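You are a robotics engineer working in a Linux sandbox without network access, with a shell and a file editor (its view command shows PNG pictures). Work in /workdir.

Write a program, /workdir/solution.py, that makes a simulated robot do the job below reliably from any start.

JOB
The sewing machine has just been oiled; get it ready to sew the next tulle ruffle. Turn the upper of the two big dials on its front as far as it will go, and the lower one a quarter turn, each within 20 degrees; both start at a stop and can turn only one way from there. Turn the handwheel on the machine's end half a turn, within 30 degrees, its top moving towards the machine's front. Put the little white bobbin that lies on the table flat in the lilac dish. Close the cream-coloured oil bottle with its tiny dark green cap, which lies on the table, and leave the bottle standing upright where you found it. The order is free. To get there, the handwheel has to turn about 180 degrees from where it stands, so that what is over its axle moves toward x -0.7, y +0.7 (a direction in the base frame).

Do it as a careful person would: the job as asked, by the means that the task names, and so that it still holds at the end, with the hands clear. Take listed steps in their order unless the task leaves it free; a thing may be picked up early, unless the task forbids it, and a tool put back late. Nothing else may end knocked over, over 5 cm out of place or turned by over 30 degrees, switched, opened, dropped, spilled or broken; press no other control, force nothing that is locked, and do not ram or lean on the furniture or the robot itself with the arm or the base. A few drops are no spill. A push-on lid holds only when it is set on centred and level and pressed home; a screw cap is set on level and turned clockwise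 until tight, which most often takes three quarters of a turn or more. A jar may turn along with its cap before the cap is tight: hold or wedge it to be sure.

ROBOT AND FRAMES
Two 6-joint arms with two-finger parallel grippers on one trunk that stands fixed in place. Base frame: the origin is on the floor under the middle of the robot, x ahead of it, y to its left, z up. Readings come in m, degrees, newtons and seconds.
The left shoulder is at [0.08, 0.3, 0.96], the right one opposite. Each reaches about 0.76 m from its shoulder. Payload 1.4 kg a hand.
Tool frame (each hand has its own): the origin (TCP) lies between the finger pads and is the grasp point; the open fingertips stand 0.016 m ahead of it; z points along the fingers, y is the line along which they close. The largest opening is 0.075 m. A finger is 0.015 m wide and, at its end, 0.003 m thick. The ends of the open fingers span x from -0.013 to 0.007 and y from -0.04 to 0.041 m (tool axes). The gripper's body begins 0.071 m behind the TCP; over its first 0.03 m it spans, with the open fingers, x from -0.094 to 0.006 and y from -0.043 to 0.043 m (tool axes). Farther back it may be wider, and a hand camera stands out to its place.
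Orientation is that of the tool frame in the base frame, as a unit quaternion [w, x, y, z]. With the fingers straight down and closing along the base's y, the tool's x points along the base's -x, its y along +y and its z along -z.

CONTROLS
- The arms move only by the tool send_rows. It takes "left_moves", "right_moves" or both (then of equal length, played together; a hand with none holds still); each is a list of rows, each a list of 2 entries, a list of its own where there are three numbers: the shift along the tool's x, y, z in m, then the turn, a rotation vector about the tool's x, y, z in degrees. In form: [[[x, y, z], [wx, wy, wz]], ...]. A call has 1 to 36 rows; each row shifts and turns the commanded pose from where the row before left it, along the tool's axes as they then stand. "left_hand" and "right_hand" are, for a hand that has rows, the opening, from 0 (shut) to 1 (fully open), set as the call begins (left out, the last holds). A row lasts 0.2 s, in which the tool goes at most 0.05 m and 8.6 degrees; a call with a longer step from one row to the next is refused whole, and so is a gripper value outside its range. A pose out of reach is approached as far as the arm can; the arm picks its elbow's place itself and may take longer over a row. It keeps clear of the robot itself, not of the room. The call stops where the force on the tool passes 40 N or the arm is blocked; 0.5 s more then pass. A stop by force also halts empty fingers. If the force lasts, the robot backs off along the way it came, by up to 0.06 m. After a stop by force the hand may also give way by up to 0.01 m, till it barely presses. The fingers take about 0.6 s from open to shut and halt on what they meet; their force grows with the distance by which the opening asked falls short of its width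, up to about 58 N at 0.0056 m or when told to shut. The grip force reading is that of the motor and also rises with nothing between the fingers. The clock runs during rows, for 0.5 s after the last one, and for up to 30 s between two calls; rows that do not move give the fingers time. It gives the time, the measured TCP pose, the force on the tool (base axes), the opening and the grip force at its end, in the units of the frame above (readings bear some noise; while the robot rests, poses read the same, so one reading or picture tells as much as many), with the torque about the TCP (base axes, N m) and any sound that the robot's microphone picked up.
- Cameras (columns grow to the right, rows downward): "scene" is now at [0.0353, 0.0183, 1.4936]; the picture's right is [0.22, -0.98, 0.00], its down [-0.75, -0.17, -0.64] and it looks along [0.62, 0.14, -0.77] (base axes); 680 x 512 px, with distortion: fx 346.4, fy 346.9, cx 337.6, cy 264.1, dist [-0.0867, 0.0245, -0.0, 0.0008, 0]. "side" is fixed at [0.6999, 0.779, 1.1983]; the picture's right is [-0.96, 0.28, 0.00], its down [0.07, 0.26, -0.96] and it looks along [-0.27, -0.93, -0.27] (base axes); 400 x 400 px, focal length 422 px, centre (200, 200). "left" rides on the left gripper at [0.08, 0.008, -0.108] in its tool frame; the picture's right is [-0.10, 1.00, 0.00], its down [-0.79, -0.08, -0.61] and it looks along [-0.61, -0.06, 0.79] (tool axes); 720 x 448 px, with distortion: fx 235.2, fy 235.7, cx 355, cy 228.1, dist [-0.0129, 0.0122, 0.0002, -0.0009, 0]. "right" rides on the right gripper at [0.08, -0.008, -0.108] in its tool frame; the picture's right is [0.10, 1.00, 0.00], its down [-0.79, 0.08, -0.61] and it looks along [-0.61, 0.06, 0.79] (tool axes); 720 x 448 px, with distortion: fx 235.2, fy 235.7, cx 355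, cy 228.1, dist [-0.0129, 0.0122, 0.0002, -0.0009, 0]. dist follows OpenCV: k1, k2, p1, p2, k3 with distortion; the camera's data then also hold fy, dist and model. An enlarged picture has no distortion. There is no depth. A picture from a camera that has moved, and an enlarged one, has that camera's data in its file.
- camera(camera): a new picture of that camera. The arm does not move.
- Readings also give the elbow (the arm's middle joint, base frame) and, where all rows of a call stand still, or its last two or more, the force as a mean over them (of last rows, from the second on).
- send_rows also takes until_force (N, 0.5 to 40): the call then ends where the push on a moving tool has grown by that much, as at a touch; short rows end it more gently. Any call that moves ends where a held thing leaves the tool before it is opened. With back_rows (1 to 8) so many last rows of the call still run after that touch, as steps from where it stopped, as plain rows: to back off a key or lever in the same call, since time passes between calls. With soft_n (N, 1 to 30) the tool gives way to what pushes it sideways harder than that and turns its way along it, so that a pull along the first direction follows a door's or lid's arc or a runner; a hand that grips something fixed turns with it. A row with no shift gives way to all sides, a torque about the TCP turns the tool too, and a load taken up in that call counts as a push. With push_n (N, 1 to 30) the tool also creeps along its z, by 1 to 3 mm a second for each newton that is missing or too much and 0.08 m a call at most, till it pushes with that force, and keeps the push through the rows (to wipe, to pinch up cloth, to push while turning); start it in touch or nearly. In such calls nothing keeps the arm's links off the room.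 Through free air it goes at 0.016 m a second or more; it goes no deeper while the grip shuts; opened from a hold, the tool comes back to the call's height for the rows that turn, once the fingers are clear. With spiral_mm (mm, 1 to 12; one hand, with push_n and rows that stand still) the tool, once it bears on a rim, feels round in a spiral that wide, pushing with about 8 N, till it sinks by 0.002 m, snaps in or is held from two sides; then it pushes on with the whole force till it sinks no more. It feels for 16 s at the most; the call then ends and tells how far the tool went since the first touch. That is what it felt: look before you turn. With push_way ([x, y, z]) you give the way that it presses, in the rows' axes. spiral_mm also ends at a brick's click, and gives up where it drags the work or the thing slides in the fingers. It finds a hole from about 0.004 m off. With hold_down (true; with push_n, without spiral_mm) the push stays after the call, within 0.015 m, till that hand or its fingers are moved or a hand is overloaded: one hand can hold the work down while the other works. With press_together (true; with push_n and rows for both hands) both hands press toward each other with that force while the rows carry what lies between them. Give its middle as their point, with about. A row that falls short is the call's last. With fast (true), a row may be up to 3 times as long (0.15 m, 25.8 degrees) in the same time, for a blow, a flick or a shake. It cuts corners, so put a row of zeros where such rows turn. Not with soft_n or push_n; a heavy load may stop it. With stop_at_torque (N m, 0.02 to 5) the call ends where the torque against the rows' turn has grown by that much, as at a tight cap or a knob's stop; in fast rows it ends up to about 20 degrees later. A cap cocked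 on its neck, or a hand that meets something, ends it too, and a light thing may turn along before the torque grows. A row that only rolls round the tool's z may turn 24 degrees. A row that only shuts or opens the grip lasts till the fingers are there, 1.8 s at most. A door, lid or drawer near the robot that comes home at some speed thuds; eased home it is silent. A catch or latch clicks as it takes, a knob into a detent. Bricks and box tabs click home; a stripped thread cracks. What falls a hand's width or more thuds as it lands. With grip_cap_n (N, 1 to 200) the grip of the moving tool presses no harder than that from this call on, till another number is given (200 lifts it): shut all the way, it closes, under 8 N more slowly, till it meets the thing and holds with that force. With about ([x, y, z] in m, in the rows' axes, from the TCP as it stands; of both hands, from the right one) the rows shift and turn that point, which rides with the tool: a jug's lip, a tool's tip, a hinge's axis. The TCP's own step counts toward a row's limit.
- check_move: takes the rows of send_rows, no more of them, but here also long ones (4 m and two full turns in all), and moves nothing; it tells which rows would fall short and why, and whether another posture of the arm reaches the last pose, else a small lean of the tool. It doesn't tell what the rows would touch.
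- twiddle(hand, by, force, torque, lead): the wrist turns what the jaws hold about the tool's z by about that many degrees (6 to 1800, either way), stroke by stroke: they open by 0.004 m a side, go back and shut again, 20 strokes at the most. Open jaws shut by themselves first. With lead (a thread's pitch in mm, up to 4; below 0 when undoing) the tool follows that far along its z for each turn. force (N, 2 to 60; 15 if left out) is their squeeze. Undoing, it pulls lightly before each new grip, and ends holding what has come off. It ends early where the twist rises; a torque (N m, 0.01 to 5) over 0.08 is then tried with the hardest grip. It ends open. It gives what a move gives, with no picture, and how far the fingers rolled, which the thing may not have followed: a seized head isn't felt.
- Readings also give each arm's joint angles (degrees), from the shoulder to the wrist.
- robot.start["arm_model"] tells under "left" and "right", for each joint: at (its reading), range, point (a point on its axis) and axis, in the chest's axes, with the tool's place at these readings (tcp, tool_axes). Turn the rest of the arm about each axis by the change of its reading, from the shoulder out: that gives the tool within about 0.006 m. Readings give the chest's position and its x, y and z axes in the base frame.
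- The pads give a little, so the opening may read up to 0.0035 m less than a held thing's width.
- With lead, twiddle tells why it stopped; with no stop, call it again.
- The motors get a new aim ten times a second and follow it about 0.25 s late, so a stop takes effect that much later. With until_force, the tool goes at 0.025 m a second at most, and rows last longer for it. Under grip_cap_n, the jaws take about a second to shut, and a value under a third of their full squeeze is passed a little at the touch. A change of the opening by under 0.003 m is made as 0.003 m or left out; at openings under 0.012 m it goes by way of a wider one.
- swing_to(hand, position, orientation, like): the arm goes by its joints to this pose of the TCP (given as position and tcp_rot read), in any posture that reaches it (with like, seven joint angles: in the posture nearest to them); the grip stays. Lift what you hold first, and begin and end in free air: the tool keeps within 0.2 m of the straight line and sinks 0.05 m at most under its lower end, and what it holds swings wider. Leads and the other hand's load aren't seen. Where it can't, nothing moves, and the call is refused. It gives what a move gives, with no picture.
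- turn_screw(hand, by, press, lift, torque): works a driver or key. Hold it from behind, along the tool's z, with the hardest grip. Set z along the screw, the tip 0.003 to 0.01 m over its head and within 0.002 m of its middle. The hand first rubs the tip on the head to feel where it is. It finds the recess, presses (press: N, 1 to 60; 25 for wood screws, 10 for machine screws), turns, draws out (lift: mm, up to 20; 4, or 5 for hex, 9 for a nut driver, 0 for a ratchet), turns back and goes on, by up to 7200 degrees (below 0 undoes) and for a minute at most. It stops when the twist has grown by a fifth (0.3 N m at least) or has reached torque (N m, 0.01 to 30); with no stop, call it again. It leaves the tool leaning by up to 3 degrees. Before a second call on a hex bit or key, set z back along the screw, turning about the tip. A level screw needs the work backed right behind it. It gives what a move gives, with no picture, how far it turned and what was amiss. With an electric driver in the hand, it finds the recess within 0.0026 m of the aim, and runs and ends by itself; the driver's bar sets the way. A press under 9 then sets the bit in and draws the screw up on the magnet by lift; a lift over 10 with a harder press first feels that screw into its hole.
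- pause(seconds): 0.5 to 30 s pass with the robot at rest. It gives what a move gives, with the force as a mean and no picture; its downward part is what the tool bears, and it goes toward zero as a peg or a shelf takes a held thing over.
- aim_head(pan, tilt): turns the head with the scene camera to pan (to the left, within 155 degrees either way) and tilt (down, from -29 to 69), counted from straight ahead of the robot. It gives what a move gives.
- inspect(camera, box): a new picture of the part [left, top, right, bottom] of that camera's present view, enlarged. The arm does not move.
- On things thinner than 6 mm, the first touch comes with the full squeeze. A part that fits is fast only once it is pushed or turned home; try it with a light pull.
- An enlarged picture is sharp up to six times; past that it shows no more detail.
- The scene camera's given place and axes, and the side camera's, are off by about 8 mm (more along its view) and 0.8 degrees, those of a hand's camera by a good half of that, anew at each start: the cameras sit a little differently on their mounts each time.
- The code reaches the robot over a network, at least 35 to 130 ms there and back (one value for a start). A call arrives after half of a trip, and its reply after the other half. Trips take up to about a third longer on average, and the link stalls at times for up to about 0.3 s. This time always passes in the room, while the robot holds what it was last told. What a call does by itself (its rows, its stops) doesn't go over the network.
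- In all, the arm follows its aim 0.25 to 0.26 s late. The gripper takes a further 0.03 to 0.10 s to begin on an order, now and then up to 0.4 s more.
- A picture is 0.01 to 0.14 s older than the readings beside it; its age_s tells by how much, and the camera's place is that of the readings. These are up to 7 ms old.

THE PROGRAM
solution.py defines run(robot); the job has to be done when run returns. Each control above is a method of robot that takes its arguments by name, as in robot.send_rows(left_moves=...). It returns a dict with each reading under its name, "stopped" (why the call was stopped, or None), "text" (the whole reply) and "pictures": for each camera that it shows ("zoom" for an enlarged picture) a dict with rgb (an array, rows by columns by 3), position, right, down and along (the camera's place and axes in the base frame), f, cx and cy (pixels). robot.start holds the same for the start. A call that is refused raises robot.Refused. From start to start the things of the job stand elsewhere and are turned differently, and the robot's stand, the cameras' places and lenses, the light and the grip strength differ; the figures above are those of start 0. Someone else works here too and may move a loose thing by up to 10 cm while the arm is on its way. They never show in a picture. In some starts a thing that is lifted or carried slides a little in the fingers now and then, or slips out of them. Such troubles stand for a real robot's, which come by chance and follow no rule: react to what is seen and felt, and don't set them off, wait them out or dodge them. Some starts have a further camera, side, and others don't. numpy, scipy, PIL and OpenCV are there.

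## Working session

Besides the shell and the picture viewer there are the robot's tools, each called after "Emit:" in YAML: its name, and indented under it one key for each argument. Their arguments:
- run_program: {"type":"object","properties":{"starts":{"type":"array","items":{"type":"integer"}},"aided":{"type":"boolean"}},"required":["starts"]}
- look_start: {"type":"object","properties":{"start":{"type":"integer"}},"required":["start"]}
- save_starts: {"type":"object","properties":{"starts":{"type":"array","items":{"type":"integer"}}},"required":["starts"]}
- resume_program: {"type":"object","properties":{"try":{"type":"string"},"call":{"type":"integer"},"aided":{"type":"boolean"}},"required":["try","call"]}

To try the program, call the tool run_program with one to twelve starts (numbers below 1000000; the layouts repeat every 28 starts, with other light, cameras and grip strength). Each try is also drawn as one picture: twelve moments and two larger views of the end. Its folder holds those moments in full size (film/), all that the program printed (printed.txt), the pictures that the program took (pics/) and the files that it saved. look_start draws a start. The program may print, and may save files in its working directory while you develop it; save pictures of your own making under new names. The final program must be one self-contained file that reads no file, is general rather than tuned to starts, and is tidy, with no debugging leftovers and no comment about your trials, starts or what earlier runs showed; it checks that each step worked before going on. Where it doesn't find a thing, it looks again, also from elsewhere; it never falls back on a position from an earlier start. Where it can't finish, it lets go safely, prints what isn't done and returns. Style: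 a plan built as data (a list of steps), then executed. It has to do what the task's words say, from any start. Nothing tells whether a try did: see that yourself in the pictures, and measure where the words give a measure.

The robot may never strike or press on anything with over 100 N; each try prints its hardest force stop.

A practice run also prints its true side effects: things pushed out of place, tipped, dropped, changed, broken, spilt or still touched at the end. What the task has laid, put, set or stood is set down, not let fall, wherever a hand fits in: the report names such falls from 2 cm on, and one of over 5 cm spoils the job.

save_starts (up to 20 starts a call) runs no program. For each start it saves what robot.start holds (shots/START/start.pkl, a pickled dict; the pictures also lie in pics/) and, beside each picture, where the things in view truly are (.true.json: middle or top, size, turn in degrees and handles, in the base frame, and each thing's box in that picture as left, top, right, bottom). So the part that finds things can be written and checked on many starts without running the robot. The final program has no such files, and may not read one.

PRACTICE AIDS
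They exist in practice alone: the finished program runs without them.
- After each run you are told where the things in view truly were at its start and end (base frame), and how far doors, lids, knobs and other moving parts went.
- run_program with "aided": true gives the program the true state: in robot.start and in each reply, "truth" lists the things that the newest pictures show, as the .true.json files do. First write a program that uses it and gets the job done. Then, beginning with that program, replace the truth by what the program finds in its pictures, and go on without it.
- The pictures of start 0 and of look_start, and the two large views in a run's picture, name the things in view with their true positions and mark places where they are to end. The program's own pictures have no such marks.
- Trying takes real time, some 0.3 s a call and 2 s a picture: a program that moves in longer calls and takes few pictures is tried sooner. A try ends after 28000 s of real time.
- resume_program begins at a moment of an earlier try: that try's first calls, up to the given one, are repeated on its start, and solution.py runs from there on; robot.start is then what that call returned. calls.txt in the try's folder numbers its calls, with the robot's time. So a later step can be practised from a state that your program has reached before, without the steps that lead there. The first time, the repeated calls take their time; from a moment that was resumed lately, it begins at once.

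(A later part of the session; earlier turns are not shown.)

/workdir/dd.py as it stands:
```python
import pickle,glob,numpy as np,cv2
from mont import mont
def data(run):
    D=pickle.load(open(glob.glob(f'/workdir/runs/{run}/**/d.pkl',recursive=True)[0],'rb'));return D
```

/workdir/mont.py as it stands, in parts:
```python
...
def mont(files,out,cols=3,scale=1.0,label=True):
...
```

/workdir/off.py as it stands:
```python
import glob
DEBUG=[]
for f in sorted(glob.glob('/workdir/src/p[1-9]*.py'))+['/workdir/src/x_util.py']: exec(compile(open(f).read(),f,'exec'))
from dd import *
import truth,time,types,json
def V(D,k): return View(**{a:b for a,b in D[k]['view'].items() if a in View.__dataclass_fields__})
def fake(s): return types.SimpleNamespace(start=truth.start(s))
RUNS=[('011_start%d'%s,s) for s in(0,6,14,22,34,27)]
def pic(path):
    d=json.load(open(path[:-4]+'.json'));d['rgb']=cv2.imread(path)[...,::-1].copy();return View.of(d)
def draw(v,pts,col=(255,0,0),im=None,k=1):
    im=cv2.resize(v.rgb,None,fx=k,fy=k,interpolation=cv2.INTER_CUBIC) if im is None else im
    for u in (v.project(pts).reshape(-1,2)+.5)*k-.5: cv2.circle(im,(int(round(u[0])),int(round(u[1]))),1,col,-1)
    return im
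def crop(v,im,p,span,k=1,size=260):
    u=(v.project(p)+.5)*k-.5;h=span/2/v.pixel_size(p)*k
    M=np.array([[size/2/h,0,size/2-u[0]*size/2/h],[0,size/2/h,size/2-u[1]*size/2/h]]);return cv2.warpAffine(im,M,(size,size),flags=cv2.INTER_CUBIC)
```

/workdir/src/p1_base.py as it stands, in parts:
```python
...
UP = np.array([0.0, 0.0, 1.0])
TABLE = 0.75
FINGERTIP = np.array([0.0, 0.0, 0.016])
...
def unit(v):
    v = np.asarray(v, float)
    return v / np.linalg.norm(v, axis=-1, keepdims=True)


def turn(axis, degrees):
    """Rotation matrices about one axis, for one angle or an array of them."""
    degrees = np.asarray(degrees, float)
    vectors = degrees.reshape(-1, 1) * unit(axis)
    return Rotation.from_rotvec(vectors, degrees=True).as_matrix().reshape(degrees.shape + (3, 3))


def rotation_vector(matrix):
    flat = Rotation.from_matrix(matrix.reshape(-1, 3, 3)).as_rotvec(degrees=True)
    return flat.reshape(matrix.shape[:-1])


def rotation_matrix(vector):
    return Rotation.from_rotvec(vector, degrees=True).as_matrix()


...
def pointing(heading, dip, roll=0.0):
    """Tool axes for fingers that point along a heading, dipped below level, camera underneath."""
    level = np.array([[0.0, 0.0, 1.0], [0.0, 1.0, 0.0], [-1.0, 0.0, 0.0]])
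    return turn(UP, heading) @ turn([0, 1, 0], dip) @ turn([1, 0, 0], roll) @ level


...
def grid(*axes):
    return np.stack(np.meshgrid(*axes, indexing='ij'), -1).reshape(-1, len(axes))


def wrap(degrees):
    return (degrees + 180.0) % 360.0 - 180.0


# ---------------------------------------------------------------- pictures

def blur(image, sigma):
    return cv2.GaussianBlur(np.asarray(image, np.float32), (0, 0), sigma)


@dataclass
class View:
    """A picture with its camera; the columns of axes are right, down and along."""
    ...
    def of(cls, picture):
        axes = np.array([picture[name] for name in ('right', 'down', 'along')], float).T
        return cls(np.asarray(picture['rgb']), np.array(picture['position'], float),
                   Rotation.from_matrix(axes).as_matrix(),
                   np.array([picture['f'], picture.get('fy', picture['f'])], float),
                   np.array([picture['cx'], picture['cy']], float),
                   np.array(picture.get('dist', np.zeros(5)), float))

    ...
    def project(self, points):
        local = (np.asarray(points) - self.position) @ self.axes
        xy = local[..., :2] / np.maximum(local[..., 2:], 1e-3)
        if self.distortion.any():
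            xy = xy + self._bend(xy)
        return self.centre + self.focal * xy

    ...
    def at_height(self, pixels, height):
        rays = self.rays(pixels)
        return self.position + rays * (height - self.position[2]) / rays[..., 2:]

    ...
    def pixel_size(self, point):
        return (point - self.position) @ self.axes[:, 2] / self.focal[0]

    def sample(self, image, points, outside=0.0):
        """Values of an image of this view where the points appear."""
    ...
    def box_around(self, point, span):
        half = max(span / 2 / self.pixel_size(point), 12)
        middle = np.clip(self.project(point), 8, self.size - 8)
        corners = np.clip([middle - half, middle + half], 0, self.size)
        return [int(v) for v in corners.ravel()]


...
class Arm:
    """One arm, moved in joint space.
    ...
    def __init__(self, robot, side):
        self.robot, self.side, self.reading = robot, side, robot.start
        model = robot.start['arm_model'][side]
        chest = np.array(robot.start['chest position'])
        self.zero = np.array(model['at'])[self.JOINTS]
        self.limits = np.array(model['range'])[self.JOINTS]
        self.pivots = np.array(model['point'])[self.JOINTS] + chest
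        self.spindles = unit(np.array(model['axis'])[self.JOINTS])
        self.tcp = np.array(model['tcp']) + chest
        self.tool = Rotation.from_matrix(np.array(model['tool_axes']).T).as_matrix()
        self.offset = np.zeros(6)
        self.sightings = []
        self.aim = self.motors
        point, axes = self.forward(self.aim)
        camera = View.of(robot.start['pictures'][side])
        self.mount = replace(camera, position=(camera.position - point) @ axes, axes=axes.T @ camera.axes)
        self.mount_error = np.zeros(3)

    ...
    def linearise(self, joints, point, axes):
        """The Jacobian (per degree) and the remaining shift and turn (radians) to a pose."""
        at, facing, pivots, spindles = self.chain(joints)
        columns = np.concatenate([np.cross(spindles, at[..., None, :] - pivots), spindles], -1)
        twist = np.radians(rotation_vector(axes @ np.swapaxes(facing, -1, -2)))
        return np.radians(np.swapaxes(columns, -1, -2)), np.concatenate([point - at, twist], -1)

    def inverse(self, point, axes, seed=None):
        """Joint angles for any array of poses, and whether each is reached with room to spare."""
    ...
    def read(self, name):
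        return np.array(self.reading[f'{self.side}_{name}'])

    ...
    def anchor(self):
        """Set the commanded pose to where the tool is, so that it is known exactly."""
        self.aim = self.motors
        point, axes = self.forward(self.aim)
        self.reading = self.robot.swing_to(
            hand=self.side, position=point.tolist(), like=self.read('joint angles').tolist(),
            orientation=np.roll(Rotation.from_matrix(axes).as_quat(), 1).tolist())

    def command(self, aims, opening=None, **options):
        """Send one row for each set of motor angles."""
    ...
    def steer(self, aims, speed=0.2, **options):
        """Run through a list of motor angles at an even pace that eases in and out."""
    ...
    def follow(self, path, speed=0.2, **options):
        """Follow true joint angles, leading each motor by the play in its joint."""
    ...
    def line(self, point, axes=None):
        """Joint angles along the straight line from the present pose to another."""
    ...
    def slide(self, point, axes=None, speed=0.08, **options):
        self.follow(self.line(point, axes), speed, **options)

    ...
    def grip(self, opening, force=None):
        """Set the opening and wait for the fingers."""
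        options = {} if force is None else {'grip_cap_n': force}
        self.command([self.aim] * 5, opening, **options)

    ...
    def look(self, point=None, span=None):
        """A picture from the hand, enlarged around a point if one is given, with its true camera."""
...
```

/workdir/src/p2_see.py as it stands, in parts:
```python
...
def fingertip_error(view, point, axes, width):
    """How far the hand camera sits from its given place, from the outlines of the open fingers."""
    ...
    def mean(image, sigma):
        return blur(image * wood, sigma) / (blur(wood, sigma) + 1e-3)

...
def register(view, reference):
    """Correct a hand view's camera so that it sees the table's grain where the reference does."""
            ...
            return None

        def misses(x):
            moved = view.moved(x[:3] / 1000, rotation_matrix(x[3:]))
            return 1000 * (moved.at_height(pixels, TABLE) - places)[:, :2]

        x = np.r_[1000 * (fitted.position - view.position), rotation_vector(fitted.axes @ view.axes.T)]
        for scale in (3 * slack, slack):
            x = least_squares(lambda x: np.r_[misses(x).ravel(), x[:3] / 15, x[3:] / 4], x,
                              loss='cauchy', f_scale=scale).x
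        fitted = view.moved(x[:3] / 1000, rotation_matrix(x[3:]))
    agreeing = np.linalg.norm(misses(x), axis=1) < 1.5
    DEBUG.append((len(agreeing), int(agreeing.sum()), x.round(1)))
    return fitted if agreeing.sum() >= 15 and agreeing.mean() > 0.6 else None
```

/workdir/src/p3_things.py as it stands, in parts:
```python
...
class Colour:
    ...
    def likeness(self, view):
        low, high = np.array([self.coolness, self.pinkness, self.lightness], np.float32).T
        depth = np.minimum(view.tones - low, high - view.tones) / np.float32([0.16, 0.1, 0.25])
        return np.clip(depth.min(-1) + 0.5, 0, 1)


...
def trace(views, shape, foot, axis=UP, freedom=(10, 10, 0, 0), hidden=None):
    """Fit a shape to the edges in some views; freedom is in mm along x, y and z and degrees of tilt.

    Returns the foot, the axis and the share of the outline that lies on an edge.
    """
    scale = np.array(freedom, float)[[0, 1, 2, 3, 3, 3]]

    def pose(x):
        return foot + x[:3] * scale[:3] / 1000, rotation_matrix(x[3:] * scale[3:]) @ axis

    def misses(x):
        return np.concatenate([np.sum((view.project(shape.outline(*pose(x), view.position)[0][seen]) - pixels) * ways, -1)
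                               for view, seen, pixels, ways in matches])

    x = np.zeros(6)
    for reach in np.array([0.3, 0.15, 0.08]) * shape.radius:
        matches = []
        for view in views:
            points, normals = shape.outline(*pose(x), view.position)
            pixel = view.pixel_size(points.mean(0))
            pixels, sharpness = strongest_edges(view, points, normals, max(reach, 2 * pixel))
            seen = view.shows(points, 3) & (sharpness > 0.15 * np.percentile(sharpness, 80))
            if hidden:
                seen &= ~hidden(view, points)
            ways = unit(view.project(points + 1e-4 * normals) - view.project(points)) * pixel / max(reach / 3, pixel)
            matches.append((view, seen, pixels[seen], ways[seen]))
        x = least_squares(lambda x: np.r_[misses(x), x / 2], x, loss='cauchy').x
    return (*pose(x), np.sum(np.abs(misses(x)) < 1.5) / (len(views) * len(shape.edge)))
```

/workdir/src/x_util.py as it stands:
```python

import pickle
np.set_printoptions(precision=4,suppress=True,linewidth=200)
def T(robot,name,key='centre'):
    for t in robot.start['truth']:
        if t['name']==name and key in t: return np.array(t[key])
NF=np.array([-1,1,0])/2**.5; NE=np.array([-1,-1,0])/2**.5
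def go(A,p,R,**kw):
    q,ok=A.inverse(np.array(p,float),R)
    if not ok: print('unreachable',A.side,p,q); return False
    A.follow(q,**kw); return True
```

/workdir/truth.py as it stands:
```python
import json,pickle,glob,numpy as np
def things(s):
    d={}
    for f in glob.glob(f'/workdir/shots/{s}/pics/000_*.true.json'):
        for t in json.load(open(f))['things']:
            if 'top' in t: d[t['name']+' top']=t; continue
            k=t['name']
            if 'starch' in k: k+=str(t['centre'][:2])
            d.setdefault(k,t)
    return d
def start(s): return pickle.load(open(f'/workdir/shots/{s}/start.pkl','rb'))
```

```bash
cd /workdir && cat > src/p4_machine.py <<'E'


# ---------------------------------------------------------------- the sewing machine

@dataclass
class Frame:
    """A place with its axes. The machine's stands on the floor under the handwheel: front, end, up."""
    origin: np.ndarray
    axes: np.ndarray

    def at(self, local):
        return self.origin + np.asarray(local) @ self.axes.T

    def local(self, points):
        return (points - self.origin) @ self.axes


def lettering(*strokes):
    """Points along pen strokes on the machine's front, given as sideways and upward mm in turn."""
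    points = []
    for stroke in strokes:
        corners = np.reshape(stroke, (-1, 2))
        lengths = np.r_[0, np.cumsum(np.linalg.norm(np.diff(corners, axis=0), axis=1))]
        marks = np.linspace(0, lengths[-1], int(lengths[-1]) + 2)
        points.append(np.stack([0 * marks] + [np.interp(marks, lengths, column) for column in corners.T], -1))
    return np.vstack(points) / 1000


@dataclass
class Knob:
    """A turning control in the machine's frame, with the ink on its face at angle zero."""
    name: str
    centre: np.ndarray
    axis: np.ndarray
    ink: np.ndarray

    def marks(self, angle):
        return self.centre + self.ink @ np.swapaxes(turn(self.axis, angle), -1, -2)


FRONT, END = np.eye(3)[:2]
UPPER_DIAL = Knob('upper dial', np.array([0.0867, -0.069, 0.971]), FRONT, lettering(
    [-1.9, 21.4, 0.5, 22.8, 0.5, 16.6], [-2, 16.6, 2.6, 16.6],
    [17.2, 12.4, 18.5, 12.7, 19.7, 11.8, 20.1, 10.4, 19.4, 9.3, 18, 9.3, 15.5, 10.2, 13.4, 10.3, 15.3, 6.4],
    [15.8, -6.7, 14.5, -7.1, 13.8, -8.6, 14, -10.2, 15.2, -10.7, 16.7, -10.2, 17.2, -11.7, 18.5, -12.2,
     19.8, -11.2, 20.1, -9.8, 19.4, -8.9],
    [-2.5, -17.8, 2.7, -17.8, -0.8, -22.7, -1.1, -16.1]))
LOWER_DIAL = Knob('lower dial', np.array([0.0892, -0.066, 0.873]), FRONT, lettering(
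    [0, 20, 0, 28.5], [16.7, 2.8, 19.6, -3, 22.7, 2.9, 25.6, -3, 28.5, 2.8],
    [-2.5, -20, -2.5, -21.5, 3.3, -22.8, -2.5, -24, -2.5, -28.4]))
HANDWHEEL = Knob('handwheel', np.array([0.0, 0.03, 0.964]), END, np.linspace(0.022, 0.03, 9)[:, None] * UP)
DIALS = UPPER_DIAL, LOWER_DIAL
LABELS = np.vstack([
    [0.0671, -0.069, 1.005] + lettering(
        [-7.6, 8.3, -7.6, 5.3, -5.6, 5.3], [-2.4, 8.2, -4.5, 8.2, -4.5, 5.3, -2.3, 5.3],
        [-1.2, 5.2, -1.2, 8.2, 1.2, 5.2, 1.2, 8.2], [5, 8, 2.7, 7.8, 2.7, 5.7, 5.2, 5.5], [6.2, 8.2, 8.8, 8.2],
        [7.5, 8.2, 7.5, 5.2], [9.9, 8.3, 9.9, 5.2], [12.3, 8.3, 12.3, 5.2], [1.3, 3.2, 3.6, 3.2, 2.4, 1.2]),
    [0.0671, -0.066, 0.92] + lettering(
        [-4.2, 6.6, -6.6, 6.5, -4.1, 4.2, -6.7, 3.8], [-3.1, 6.8, -0.2, 6.8], [-1.7, 6.8, -1.7, 3.4],
        [0.9, 7, 0.9, 3.4], [2, 6.8, 4.9, 6.8], [3.5, 6.8, 3.5, 3.4], [8.8, 6.4, 6, 6.4, 6, 4, 8.8, 4],
        [10.2, 7, 10.2, 3.4], [13, 7, 13, 3.4], [2, 1.8, 4.4, 1.8, 3.2, -0.3])])
PANEL = np.array([0.08, -0.068, 0.93])
SWITCH = np.array([0.044, 0.005, 0.861])
FRONT_HEADING = 135.0


def search_machine(view):
    """The machine's rough frame, from its white end face with the black switch, and the match."""
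    patches = [(BLACK, SWITCH + grid([-0.003, 0.003], [0], [-0.008, 0.008])),
               (WHITE, SWITCH + grid([-0.018, 0.018], [-0.004], [-0.025, 0.0, 0.025])),
               (WHITE, grid([-0.04, 0.0, 0.04], [0.0], [0.835, 0.9, 1.0])),
               (WHITE, grid([0.067], [-0.02, -0.1, -0.2, -0.3], [0.985])),
               (WOOD, grid([0.02, 0.04], [0.02, 0.035], [TABLE]))]
    pixels = np.argwhere(BLACK.likeness(view) * blur(WHITE.likeness(view), 5) > 0.2)[:, ::-1]
    switches = view.at_height(pixels, SWITCH[2])
    best, frame = 0.0, None
    for heading in FRONT_HEADING + np.arange(-12, 13, 4):
        axes = turn(UP, heading)
        origins = switches - axes @ SWITCH
        scores = np.prod([view.sample(colour.likeness(view), origins[:, None] + points @ axes.T).mean(1)
                          for colour, points in patches], 0) * (1 - abs(heading - FRONT_HEADING) / 100)
        if len(scores) and scores.max() > best:
            best, frame = scores.max(), Frame(origins[scores.argmax()], axes)
    return frame, best


def ink_distance(view, near):
    """For each pixel, the mm to the nearest thin dark line on a light ground; negative within it."""
    pixel = 1000 * view.pixel_size(near)
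    red = blur(view.rgb[..., 0], max(0.6, 0.15 / pixel))
    brush = cv2.getStructuringElement(cv2.MORPH_ELLIPSE, (int(3.5 / pixel) | 1,) * 2)
    paper = cv2.morphologyEx(red, cv2.MORPH_CLOSE, brush)
    ink = (red < 0.75 * paper) & (paper > 0.3 * np.percentile(red, 90))
    distance = ndimage.distance_transform_edt(~ink) - np.minimum(ndimage.distance_transform_edt(ink), 0.4 / pixel)
    return blur(distance * pixel, 0.25 / pixel)


def fit_panel(view, machine, reach):
    """Fit the print around the dials: the machine's frame, the dials' angles and each part's match."""
    middle = machine.at(PANEL)
    distance = ink_distance(view, middle)
    nearness = np.exp(-np.maximum(distance, 0) ** 2 / 4.5)
    steps, angles = np.arange(-reach, reach + 1e-6, 0.0015), np.arange(0, 360, 8)
    sight = unit(middle - view.position)
    sideways = unit(np.cross(sight, UP))
    shifts = grid(steps, steps, [-0.6 * reach, 0, 0.6 * reach]) @ [sideways, np.cross(sight, sideways), sight]

    def inked(local):
        return view.sample(nearness, machine.at(local) + shifts.reshape(-1, *[1] * (local.ndim - 1), 3)).mean(-1)

    scores = inked(LABELS[::3]) - 0.5 * inked(LABELS[::3] + 0.009 * UP)
    best = np.argsort(-scores)[:300]
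    shifts, scores, turns = shifts[best], scores[best], []
    for dial in DIALS:
        matches = inked(dial.marks(angles)[:, ::2])
        scores += matches.max(1) - np.median(matches, 1)
        turns.append(angles[matches.argmax(1)])

    def frame(x):
        axes = rotation_matrix(x[3:6]) @ machine.axes
        return Frame(middle + x[:3] / 1000 - axes @ PANEL, axes)

    def misses(x):
        parts = [LABELS] + [dial.marks(angle) for dial, angle in zip(DIALS, x[6:])]
        return [view.sample(distance, frame(x).at(part), 5.0).astype(float) + 0.4 for part in parts]

    x = np.r_[1000 * shifts[scores.argmax()], 0, 0, 0, np.array(turns)[:, scores.argmax()]]
    for slack in (1.5, 0.6):
        x = least_squares(lambda y: np.r_[np.concatenate(misses(y - 100)), (y[:3] - 100) / 15, (y[3:6] - 100) / 4], x + 100,
                          loss='cauchy', f_scale=slack, jac='3-point', diff_step=3e-4, max_nfev=40).x - 100
    return frame(x), x[6:], np.array([np.mean(part < 0.9) for part in misses(x)])
E
cat > t11.py <<'E'
from off import *
ims=[]
def tm(s): return Frame(np.array(truth.things(s)['handwheel']['pivot'])*[1,1,0],turn(UP,135))
for s in range(40):
    v=View.of(truth.start(s)['pictures']['scene']);t=time.time();M,sc=search_machine(v)
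    print(s,'%.2f'%sc,((M.at(PANEL)-tm(s).at(PANEL))*1000).round(),np.degrees(np.arctan2(M.axes[1,0],M.axes[0,0])).round(),round(time.time()-t,1),end=' | ')
print()
for run,s in RUNS:
    try: D=data(run)
    except Exception: continue
    M,sc=search_machine(V(D,'scene'))
    for k in('mach','left3'):
        if k not in D: continue
        v=V(D,k);t=time.time();F,a,q=fit_panel(v,M,.025 if k=='left3' else .012)
        print(s,k,'%.2f'%sc,((F.at(PANEL)-tm(s).at(PANEL))*1000).round(1),rotation_vector(F.axes@M.axes.T).round(1),wrap(a).round(1),q.round(2),round(time.time()-t,1))
        im=draw(v,F.at(np.vstack([LABELS]+[d.marks(x) for d,x in zip(DIALS,a)])));im=draw(v,F.at(HANDWHEEL.marks(0)),im=im);ims.append(im)
mont(ims,'pics/m.png',4,.6)
E
python3 t11.py
```

```text
0 0.33 [ 4. -6.  0.] 135.0 0.7 | 1 0.30 [10.  8.  0.] 135.0 0.7 | 2 0.27 [-10.  -6.   0.] 135.0 0.9 | 3 0.27 [32.  1.  0.] 139.0 0.9 | 4 0.37 [26. 11.  0.] 135.0 0.9 | 5 0.35 [ 305. 1308.    0.] 147.0 0.9 | 6 0.35 [22. 15.  0.] 139.0 0.8 | 7 0.40 [ 7. 14.  0.] 135.0 0.7 | 8 0.29 [2. 4. 0.] 135.0 0.8 | 9 0.29 [15. 15.  0.] 139.0 0.8 | 10 0.22 [10.  4.  0.] 139.0 0.7 | 11 0.33 [ 271. 1246.    0.] 139.0 0.7 | 12 0.28 [11.  2.  0.] 135.0 0.7 | 13 0.37 [38. 16.  0.] 139.0 0.7 | 14 0.22 [ 329. 1252.    0.] 135.0 0.8 | 15 0.28 [-1. -1.  0.] 135.0 0.9 | 16 0.32 [-9.  4.  0.] 135.0 0.9 | 17 0.25 [-6.  7.  0.] 135.0 0.9 | 18 0.37 [ 323. 1284.    0.] 135.0 1.0 | 19 0.30 [-4. -9.  0.] 139.0 1.0 | 20 0.19 [ 5. -4.  0.] 135.0 1.0 | 21 0.58 [28. 12.  0.] 135.0 0.9 | 22 0.35 [ 2. -1.  0.] 135.0 0.9 | 23 0.22 [0. 7. 0.] 139.0 0.9 | 24 0.30 [22.  6.  0.] 135.0 1.0 | 25 0.35 [10.  5.  0.] 135.0 0.9 | 26 0.19 [12. -2.  0.] 135.0 1.0 | 27 0.43 [12. -7.  0.] 135.0 1.0 | 28 0.15 [ 1. 10.  0.] 135.0 1.0 | 29 0.49 [11.  7.  0.]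 135.0 1.0 | 30 0.36 [ 12. -12.   0.] 135.0 1.0 | 31 0.36 [ 7. 14.  0.] 135.0 1.0 | 32 0.32 [ 8. 11.  0.] 135.0 1.0 | 33 0.39 [ 292. 1285.    0.] 139.0 1.0 | 34 0.40 [ 7. -3.  0.] 135.0 1.0 | 35 0.58 [21.  7.  0.] 139.0 1.0 | 36 0.42 [ 281. 1271.    0.] 143.0 1.0 | 37 0.55 [11.  9.  0.] 135.0 1.0 | 38 0.29 [10.  2.  0.] 135.0 1.0 | 39 0.38 [-4.  8.  0.] 139.0 1.0 | 
0 mach 0.40 [ -3.2 -11.7  12.4] [ 0.1  0.  -0.9] [-0.3  0.2] [0.96 0.99 0.91] 0.4
0 left3 0.40 [ 3.5  1.8 -8. ] [-0.3  1.9  1.1] [-0.  91.5] [0.82 1.   0.35] 0.3
6 mach 0.43 [ 6.5 15.2  3.1] [ 0.3 -0.2  0.4] [-0.2 -0.2] [0.9  0.99 0.89] 0.2
6 left3 0.43 [-2.7  4.3 10.4] [-0.7  0.3  0.9] [ 0.1 -0. ] [0.98 1.   0.96] 0.2
14 mach 0.24 [ 6.1  3.7 -9.3] [ 0.   1.2 -1.4] [-0.7 87.4] [0.03 0.7  0.14] 0.4
14 left3 0.24 [-9.1 -0.4  6.6] [-1.4  0.4  0.2] [ 0.2 -0.2] [0.98 1.   0.93] 0.3
22 mach 0.52 [ 3.2 -1.9 -3.5] [-0.8  0.4 -0.9] [-0.2 90.6] [0.29 0.91 0.3 ] 0.3
22 left3 0.52 [ 5.  -5.6 -4.5] [-0.6  3.1  0.8] [ 0.1 91.6] [1.   1.   0.35] 0.3
34 mach 0.38 [ 0.6 -6.9  6.7] [-0.6  0.5  0.1] [ 0.  -0.1] [0.86 0.99 0.89] 0.3
34 left3 0.38 [-6.8  4.6  4.9] [-0.5  1.   1. ] [ 0. -0.] [0.68 0.99 0.67] 0.2
```

View /workdir/pics/m.png

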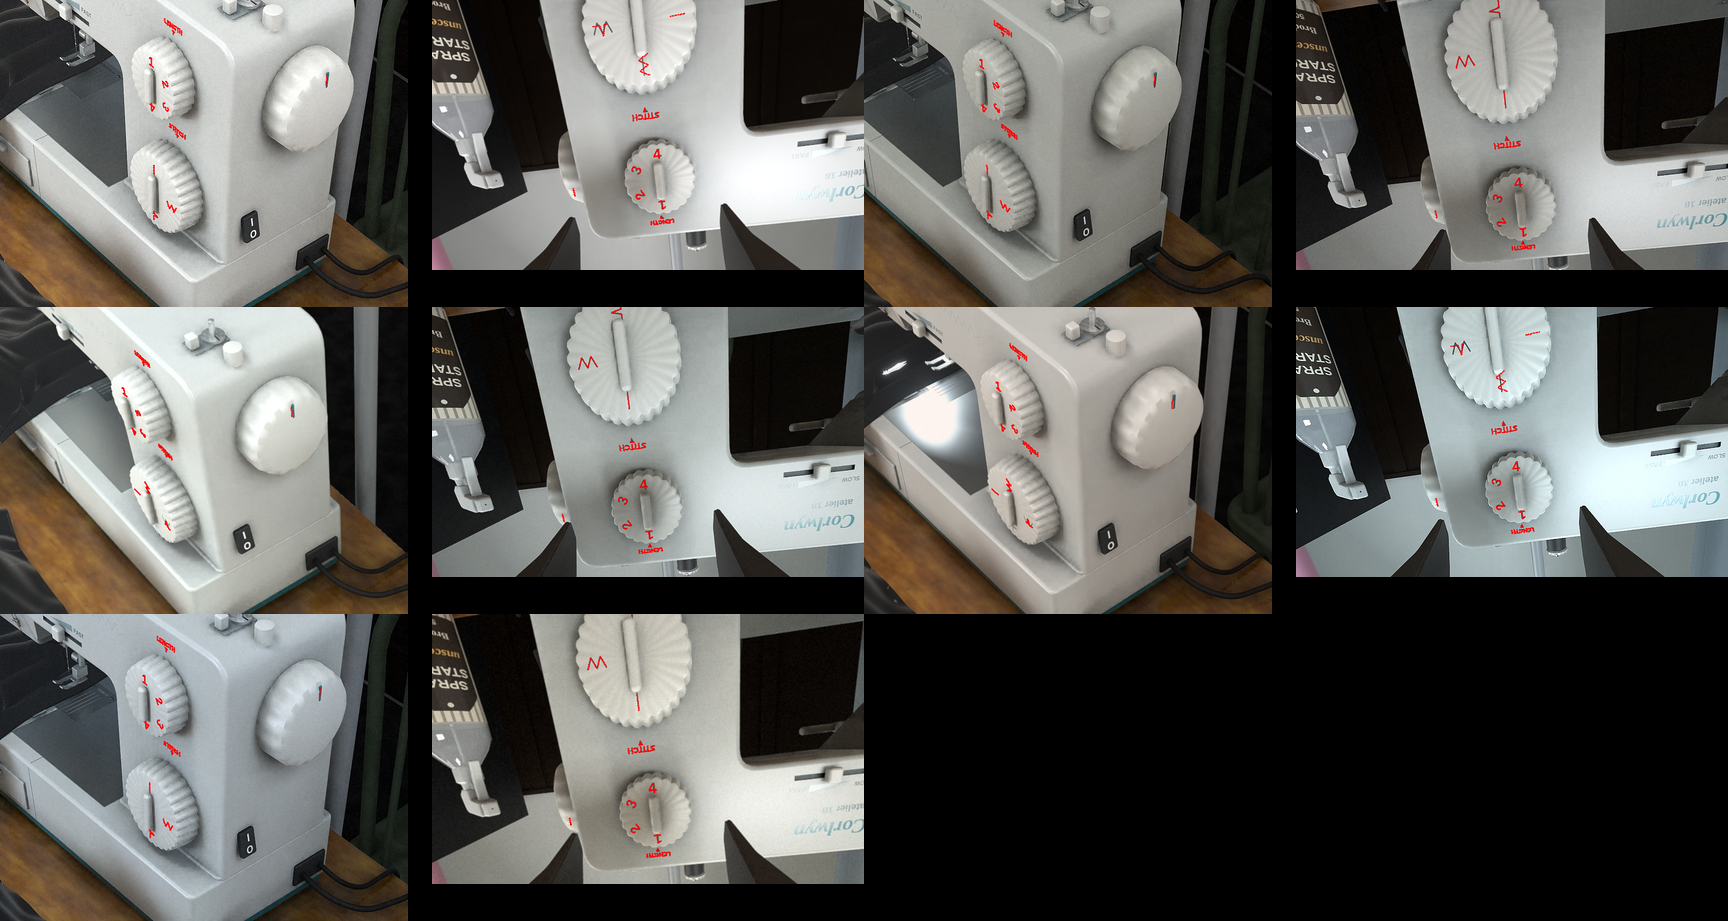

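```bash
cd /workdir && python3 - <<'E'
p='/workdir/src/p4_machine.py';s=open(p).read()
a=s.index("def ink_distance");
s=s[:a]+'''def inkiness(view, near):
    """For each pixel, how much darker it is than the light ground around it, if it is part of a thin line."""
    pixel = 1000 * view.pixel_size(near)
    red = blur(view.rgb[..., 0], max(0.6, 0.15 / pixel))
    brush = cv2.getStructuringElement(cv2.MORPH_ELLIPSE, (int(3.5 / pixel) | 1,) * 2)
    paper = cv2.morphologyEx(red, cv2.MORPH_CLOSE, brush)
    return (1 - red / (paper + 1)) * (paper > 0.3 * np.percentile(red, 90))


def read_knob(view, machine, knob, slack=0.0005):
    """A knob's angle from the ink on it, and by what share that beats any quite different angle."""
    centre, angles = machine.at(knob.centre), np.arange(360.0)
    ink = blur(np.clip(inkiness(view, centre) - 0.06, 0, 0.25), slack / view.pixel_size(centre))
    matches = view.sample(ink, machine.at(knob.marks(angles))).mean(1)
    angle = angles[matches.argmax()]
    return angle, 1 - (matches[np.abs(wrap(angles - angle)) > 25].max() + 0.002) / (matches.max() + 0.002)


def fit_panel(view, machine, reach):
    """Fit the print around the dials: the machine's frame, the dials' angles and each part's match."""
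    middle = machine.at(PANEL)
    pixel, ink = 1000 * view.pixel_size(middle), inkiness(view, middle)
    ink = ink > np.clip(0.45 * np.percentile(ink, 99.7), 0.15, 0.25)
    outside, inside = (ndimage.distance_transform_edt(mask) * pixel for mask in (~ink, ink))
    distance = blur(outside + np.maximum(0.4 - inside, 0), 0.25 / pixel)
    nearness = np.exp(-outside ** 2 / 4.5)
    steps, angles = np.arange(-reach, reach + 1e-6, 0.0015), np.arange(0, 360, 8)
    sight = unit(middle - view.position)
    sideways = unit(np.cross(sight, UP))
    shifts = grid(steps, steps, [-0.6 * reach, 0, 0.6 * reach]) @ [sideways, np.cross(sight, sideways), sight]

    def inked(local):
        return view.sample(nearness, machine.at(local) + shifts.reshape(-1, *[1] * (local.ndim - 1), 3)).mean(-1)

    scores = inked(LABELS[::3]) - 0.5 * inked(LABELS[::3] + 0.009 * UP)
    best = np.argsort(-scores)[:300]
    shifts, scores, turns = shifts[best], scores[best], []
    for dial in DIALS:
        matches = inked(dial.marks(angles)[:, ::2])
        scores += matches.max(1) - np.median(matches, 1)
        turns.append(angles[matches.argmax(1)])

    def frame(x):
        axes = rotation_matrix(x[3:6]) @ machine.axes
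        return Frame(middle + x[:3] / 1000 - axes @ PANEL, axes)

    def misses(x):
        parts = [LABELS] + [dial.marks(angle) for dial, angle in zip(DIALS, x[6:])]
        return [view.sample(distance, frame(x).at(part), 5.0) for part in parts]

    x = np.r_[1000 * shifts[scores.argmax()], 0, 0, 0, np.array(turns)[:, scores.argmax()]]
    for slack in (1.5, 0.6, 0.6):
        x = minimise(lambda x: np.r_[np.concatenate(misses(x)), x[:3] / 15, x[3:6] / 4], x, slack)
        x[6:] = [read_knob(view, frame(x), dial, slack / 1000)[0] for dial in DIALS]
    return frame(x), x[6:], np.array([np.mean(part < 1.0) for part in misses(x)])
'''
s=s.replace('''    switches = view.at_height(pixels, SWITCH[2])
''','''    switches = view.at_height(pixels, SWITCH[2])
    switches = switches[np.linalg.norm(switches[:, :2], axis=1) < 1.1]
''')
open(p,'w').write(s)
p='/workdir/src/p1_base.py';s=open(p).read()
s=s.replace('''    return (degrees + 180.0) % 360.0 - 180.0
''','''    return (degrees + 180.0) % 360.0 - 180.0


def minimise(misses, x, slack=1.0, step=0.03):
    """Least squares from x on that gives little weight to misses beyond the slack."""
    def slopes(x):
        return np.transpose([misses(x + nudge) - misses(x - nudge) for nudge in step * np.eye(len(x))]) / (2 * step)

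    return least_squares(misses, x, slopes, loss='cauchy', f_scale=slack, max_nfev=40).x
''')
s=s.replace("        self.sightings = []\n","")
s+='''
    def calibrate(self, view, fitted):
        """Correct the joint offsets, given a hand view and where its camera has proved to be."""
        rotation = fitted.axes @ view.axes.T
        point, axes = fitted.position + rotation @ (self.point - view.position), rotation @ self.axes
        weight, before = np.repeat([1 / 0.0005, 1 / np.radians(0.3)], 3), self.offset
        for _ in range(3):
            jacobian, error = self.linearise(self.joints, point, axes)
            system = np.vstack([jacobian * weight[:, None], np.eye(6) / 2])
            self.offset = self.offset + np.linalg.lstsq(system, np.r_[error * weight, (before - self.offset) / 2], rcond=None)[0]
'''
open(p,'w').write(s)
p='/workdir/src/p2_see.py';s=open(p).read()
s=s.replace('''            x = least_squares(lambda x: np.r_[misses(x).ravel(), x[:3] / 15, x[3:] / 4], x,
                              loss='cauchy', f_scale=scale).x''','''            x = minimise(lambda x: np.r_[misses(x).ravel(), x[:3] / 15, x[3:] / 4], x, scale)''')
s=s.replace("    DEBUG.append((len(agreeing), int(agreeing.sum()), x.round(1)))\n","")
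open(p,'w').write(s)
p='/workdir/src/p3_things.py';s=open(p).read()
s=s.replace("x = least_squares(lambda x: np.r_[misses(x), x / 2], x, loss='cauchy').x","x = minimise(lambda x: np.r_[misses(x), x / 2], x, step=0.003)")
open(p,'w').write(s)
E
sed -i 's/^for s in range(40):/for s in (5,11,14,18,33,36):/; s/round(time.time()-t,1))$/round(time.time()-t,1),[np.round(read_knob(v,F,d),2) for d in DIALS+(HANDWHEEL,)])/' t11.py; python3 t11.py
cat >> src/x_util.py <<'E'
PARKJ={'left':[-50,-35,145,-20,90,0],'right':[-10,-35,145,-20,90,0]}
def zoom(robot,v,p,s): return View.of(robot.inspect(camera='scene',box=v.box_around(p,s))['pictures']['zoom'])
def setup(robot,sides=('left','right')):
    import types
    S=types.SimpleNamespace(L=Arm(robot,'left'),R=Arm(robot,'right'))
    for A in(S.L,S.R):
        A.anchor();A.slide(A.point+[0,0,.08],speed=.2);A.follow(PARKJ[A.side])
        if A.side in sides:
            e=fingertip_error(A.look(A.point+A.axes@FINGERTIP,.11),A.point,A.axes,A.width);print(A.side,'mount',None if e is None else (e*1000).round(1))
            if e is not None: A.mount_error=e
    robot.aim_head(pan=5,tilt=58)
    S.wide=View.of(robot.camera(camera='scene')['pictures']['scene']);S.ref=zoom(robot,S.wide,np.array([.42,.08,.75]),.55)
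    S.M,sc=search_machine(S.wide);v=zoom(robot,S.wide,S.M.at([.05,-.03,.92]),.24);F,a,q=fit_panel(v,S.M,.012)
    p=F.at(PANEL);p=v.at_height(v.project(p),PANEL[2]);ax=turn(UP,np.degrees(np.arctan2(F.axes[1,0],F.axes[0,0])));S.M=Frame(p-ax@PANEL,ax);print('machine',S.M.origin,a,q)
    return S
def cal(S,A):
    v=A.look();f=register(v,S.ref)
    if f is None: print('no registration');return v
    p=A.point;A.calibrate(v,f);print('cal',A.side,((A.point-p)*1000).round(1),A.offset.round(1));return f
E
cat > e7.py <<'E'
def run(robot):
    S=setup(robot,('left',));A=S.L;log=[]
    go(A,[.36,.22,.9],pointing(0,55));cal(S,A);A.grip(0)
    go(A,[.36,.3,.8],pointing(20,55));cal(S,A)
    R=A.axes;p0=np.array([.33,.33,.79]);A.slide(p0)
    def rec(t):
        log.append((A.aim.copy(),A.motors,A.read('wrist_force'),A.read('wrist_torque')));tip=A.point+A.axes@[.006,0,.016]
        print(t,'tip',(tip*1000).round(1),'F',A.read('wrist_force'),'dq',(A.aim-A.motors).round(2))
    def to(d):
        q,_=A.inverse(p0+np.array(d)/1000,R,A.joints);A.steer(q-A.offset,.03);A.command([A.aim]*3);rec(d)
    for z in(-10,-20,-25,-30,-35,-45,-55): to([0,0,z])
    for d in([0,10,-55],[0,-10,-55],[0,0,-55],[3,0,-55],[-3,0,-55],[0,0,-55],[0,0,-35],[0,0,0]): to(d)
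    pickle.dump(log,open('log.pkl','wb'))
E
cat src/p[1-4]*.py src/x_util.py e7.py > solution.py
```

```text
5 0.24 [10.  4.  0.] 135.0 1.0 | 11 0.32 [-4.  1.  0.] 139.0 0.9 | 14 0.13 [-35. -56.   0.] 135.0 0.9 | 18 0.36 [10.  3.  0.] 139.0 0.9 | 33 0.28 [1. 3. 0.] 139.0 0.9 | 36 0.34 [-5.  4.  0.] 139.0 0.9 | 
0 mach 0.40 [ -2.3 -11.6  11.7] [ 0.1  0.1 -0.9] [ 0. -1.] [1.   0.99 0.96] 0.4 [array([0.  , 0.36]), array([0.  , 0.44]), array([358.  ,   0.97])]
0 left3 0.40 [ 2.8  2.5 -8. ] [-0.2  2.2  1. ] [0. 0.] [0.96 1.   0.67] 0.3 [array([0.  , 0.41]), array([0.  , 0.46]), array([100.  ,   0.65])]
6 mach 0.43 [ 6.1 15.1  3.4] [ 0.3 -0.3  0.3] [0. 0.] [1.   1.   0.96] 0.4 [array([0.  , 0.35]), array([0.  , 0.44]), array([358.  ,   0.93])]
6 left3 0.43 [-2.6  4.2 10.6] [-0.5  0.4  1.2] [0. 0.] [1.   1.   0.98] 0.3 [array([0. , 0.4]), array([0.  , 0.63]), array([120.  ,   0.72])]
14 mach 0.24 [  8.7   4.7 -11. ] [ 0.4  0.4 -1.1] [ 0. -1.] [0.57 0.96 0.46] 0.3 [array([0.  , 0.32]), array([359.  ,   0.15]), array([357.  ,   0.99])]
14 left3 0.24 [-9.1 -0.5  6.6] [-1.5  0.4  0.2] [0. 0.] [1.   1.   0.93] 0.2 [array([0.  , 0.41]), array([0.  , 0.62]), array([117.  ,   0.58])]
22 mach 0.52 [ 1.9 -2.2 -2.6] [-0.8  0.4 -0.4] [ 0. -1.] [0.93 1.   0.96] 0.3 [array([0.  , 0.34]), array([359.  ,   0.37]), array([357.  ,   0.98])]
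22 left3 0.52 [ 4.6 -5.1 -4.6] [-0.6  3.2  0.8] [0. 0.] [1.   1.   0.67] 0.3 [array([0.  , 0.41]), array([0.  , 0.45]), array([111.  ,   0.33])]
34 mach 0.38 [ 2.3 -6.7  5.4] [-0.6  0.7  0.2] [0. 0.] [1.   1.   0.95] 0.3 [array([0.  , 0.35]), array([0.  , 0.44]), array([358.  ,   0.97])]
34 left3 0.38 [-6.8  4.6  5. ] [-0.5  1.   1.1] [0. 0.] [0.91 1.   0.68] 0.3 [array([0.  , 0.41]), array([0.  , 0.47]), array([112.  ,   0.82])]
```

Emit:
run_program:
  starts: [0]
  aided: true

```text
start 0: the program crashed; ended at 41 s after 29 calls; force stops 1, the hardest at 50 N; side effects: none; picture: runs/012_start0/film.png
truly, at the start (base frame, m): stitch length dial middle [0.772, 0.103, 0.971], turned to 0.0 degrees (shut 0.0, open 180.0); stitch pattern dial middle [0.77, 0.101, 0.873], turned to 0.0 degrees (shut 0.0, open 180.0); handwheel middle [0.769, -0.012, 0.964], turned to 0.0 degrees (shut 0.0, open 360.0); wound bobbin middle [0.441, 0.151, 0.756], turned -2.0 degrees; lilac dish top [0.396, 0.071, 0.754], turned -142.0 degrees; machine oil bottle middle [0.493, -0.135, 0.818], turned 40.0 degrees; starch spray bottle middle [0.627, -0.172, 0.865], turned 173.0 degrees; lilac dish middle [0.396, 0.071, 0.761], turned -142.0 degrees; starch spray trigger middle [0.63, -0.15, 0.94], turned to -0.0 degrees (shut 0.0, open 22.0); gathered tulle ruffle middle [0.681, 0.338, 0.78], its own corners [[0.586, 0.308, 0.751], [0.715, 0.427, 0.786], [0.722, 0.435, 0.812], [0.605, 0.328, 0.816]], 44% lying open; starch spray bottle middle [0.709, -0.169, 0.865], turned 177.0 degrees; starch spray trigger middle [0.71, -0.148, 0.94], turned to -0.0 degrees (shut 0.0, open 22.0); sewing machine plug middle [0.272, 0.06, 0.668], turned -45.0 degrees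; oil bottle cap middle [0.665, -0.085, 0.757], turned -135.0 degrees; flowered saucer middle [0.639, 0.029, 0.764], turned -135.0 degrees; power switch middle [0.746, 0.027, 0.861], turned to 14.0 degrees (shut -14.0, open 14.0)
truly, at the end (base frame, m): stitch length dial middle [0.772, 0.103, 0.971], turned to 0.0 degrees (shut 0.0, open 180.0); stitch pattern dial middle [0.77, 0.101, 0.873], turned to 0.0 degrees (shut 0.0, open 180.0); handwheel middle [0.769, -0.012, 0.964], turned to 0.0 degrees (shut 0.0, open 360.0); wound bobbin middle [0.441, 0.151, 0.756], turned -2.0 degrees; lilac dish top [0.396, 0.071, 0.754], turned -142.0 degrees; machine oil bottle middle [0.493, -0.135, 0.818], turned 40.0 degrees; lilac dish middle [0.396, 0.071, 0.761], turned -142.0 degrees; sewing machine plug middle [0.272, 0.06, 0.668], turned -45.0 degrees; starch spray trigger middle [0.63, -0.15, 0.94], turned to -0.0 degrees (shut 0.0, open 22.0); gathered tulle ruffle middle [0.681, 0.338, 0.78], its own corners [[0.586, 0.308, 0.751], [0.715, 0.427, 0.786], [0.722, 0.435, 0.812], [0.605, 0.328, 0.816]], 44% lying open; starch spray bottle middle [0.627, -0.172, 0.865], turned 173.0 degrees; starch spray trigger middle [0.71, -0.148, 0.94], turned to -0.0 degrees (shut 0.0, open 22.0); starch spray bottle middle [0.709, -0.169, 0.865], turned 177.0 degrees; flowered saucer middle [0.639, 0.029, 0.764], turned -135.0 degrees; tulle roll middle [0.615, -0.742, 1.22], turned -135.0 degrees
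truly, parts that move: stitch length dial turns from 0 (shut) to 180 (open) degrees: 0 at the start, 0 to 0 on the way, 0 at the end; stitch pattern dial turns from 0 (shut) to 180 (open) degrees: 0 at the start, 0 to 0 on the way, 0 at the end; handwheel turns from 0 (shut) to 360 (open) degrees: 0 at the start, 0 to 0 on the way, 0 at the end; starch spray trigger turns from 0 (shut) to 22 (open) degrees: -0 at the start, -0 to -0 on the way, -0 at the end; starch spray trigger turns from 0 (shut) to 22 (open) degrees: -0 at the start, -0 to -0 on the way, -0 at the end; power switch turns from -14 (shut) to 14 (open) degrees: 14 at the start, 14 to 14 on the way, 14 at the end
left mount [-1.   0.2  2.1]
machine [ 0.7909 -0.0109  0.    ] [0. 0.] [1.     1.     0.9649]
cal left [-1.8 -0.8  8.7] [-0.3 -2.3  0.3  0.5 -1.3 -1.3]
cal left [-1.4  1.1 -2.2] [-0.8 -2.2  1.1 -0.7 -1.9 -1.7]
[0, 0, -10] tip [335.5 331.4 766. ] F [ 0.1 -0.3  2.7] dq [-0.27  0.62  0.01 -0.16 -0.46 -0.21]
[0, 0, -20] tip [336.2 331.6 755.7] F [0.3 0.  2.4] dq [-0.25  0.37  0.13 -0.02 -0.47 -0.2 ]
[0, 0, -25] tip [335.9 331.6 751.1] F [ 0.  -0.8  5.2] dq [-0.24  0.61 -0.02 -0.03 -0.46 -0.2 ]
[0, 0, -30] tip [336.  331.7 750.8] F [-6.5 -1.5 15.1] dq [-0.22  2.23 -0.28 -0.94 -0.47 -0.21]
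[0, 0, -35] tip [336.1 331.9 750.4] F [-14.7  -3.1  29.3] dq [-0.26  3.8  -0.59 -1.74 -0.55 -0.11]
Traceback (most recent call last):
  File "solution.py", line 788, in run
    for z in(-10,-20,-25,-30,-35,-45,-55): to([0,0,z])
                                           ~~^^^^^^^^^
  File "solution.py", line 787, in to
    q,_=A.inverse(p0+np.array(d)/1000,R,A.joints);A.steer(q-A.offset,.03);A.command([A.aim]*3);rec(d)
                                                  ~~~~~~~^^^^^^^^^^^^^^^^
  File "solution.py", line 313, in steer
    self.command(np.stack([np.interp(marks, rows, column) for column in dense.T], -1), **options)
    ~~~~~~~~~~~~^^^^^^^^^^^^^^^^^^^^^^^^^^^^^^^^^^^^^^^^^^^^^^^^^^^^^^^^^^^^^^^^^^^^^^^^^^^^^^^^^
  File "solution.py", line 300, in command
    raise Trouble(f'the {self.side} arm was stopped ({reason})')
<run_path>.Trouble: the left arm was stopped (stopped in row 3 (left hand): the force on the tool passed its limit at 50 N (the readings are from after the stop); the commanded pose is now the measured one)
```

```bash
cd /workdir && cat > e7.py <<'E'
def run(robot):
    S=setup(robot,('left',));A=S.L;log=[]
    go(A,[.36,.22,.9],pointing(0,55));cal(S,A);A.grip(0)
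    def rec(t):
        log.append((A.aim.copy(),A.motors,A.read('wrist_force'),A.read('wrist_torque')));tip=A.point+A.axes@[.006,0,.016]
        print(t,'tip',(tip*1000).round(1),'F',A.read('wrist_force'),'dq',(A.aim-A.motors).round(2))
    def to(d):
        q,_=A.inverse(p0+np.array(d)/1000,R,A.joints);A.steer(q-A.offset,.03);A.command([A.aim]*3);rec(d)
    for p0,R in((np.array([.33,.33,.79]),pointing(20,55)),(np.array([.4,.27,.79]),pointing(-50,65))):
        go(A,p0+[0,0,.02],R);cal(S,A);A.slide(p0,R)
        for d in([0,0,-20],[0,0,-27],[0,0,-31],[0,6,-31],[0,12,-31],[0,0,-31],[0,-12,-31],[0,0,-31],[4,0,-31],[8,0,-31],[0,0,-31],[-4,0,-31],[-8,0,-31],[0,0,0],[0,0,30]): to(d)
    pickle.dump(log,open('log.pkl','wb'))
E
cat src/p[1-4]*.py src/x_util.py e7.py > solution.py
```

```text
(no output)
```

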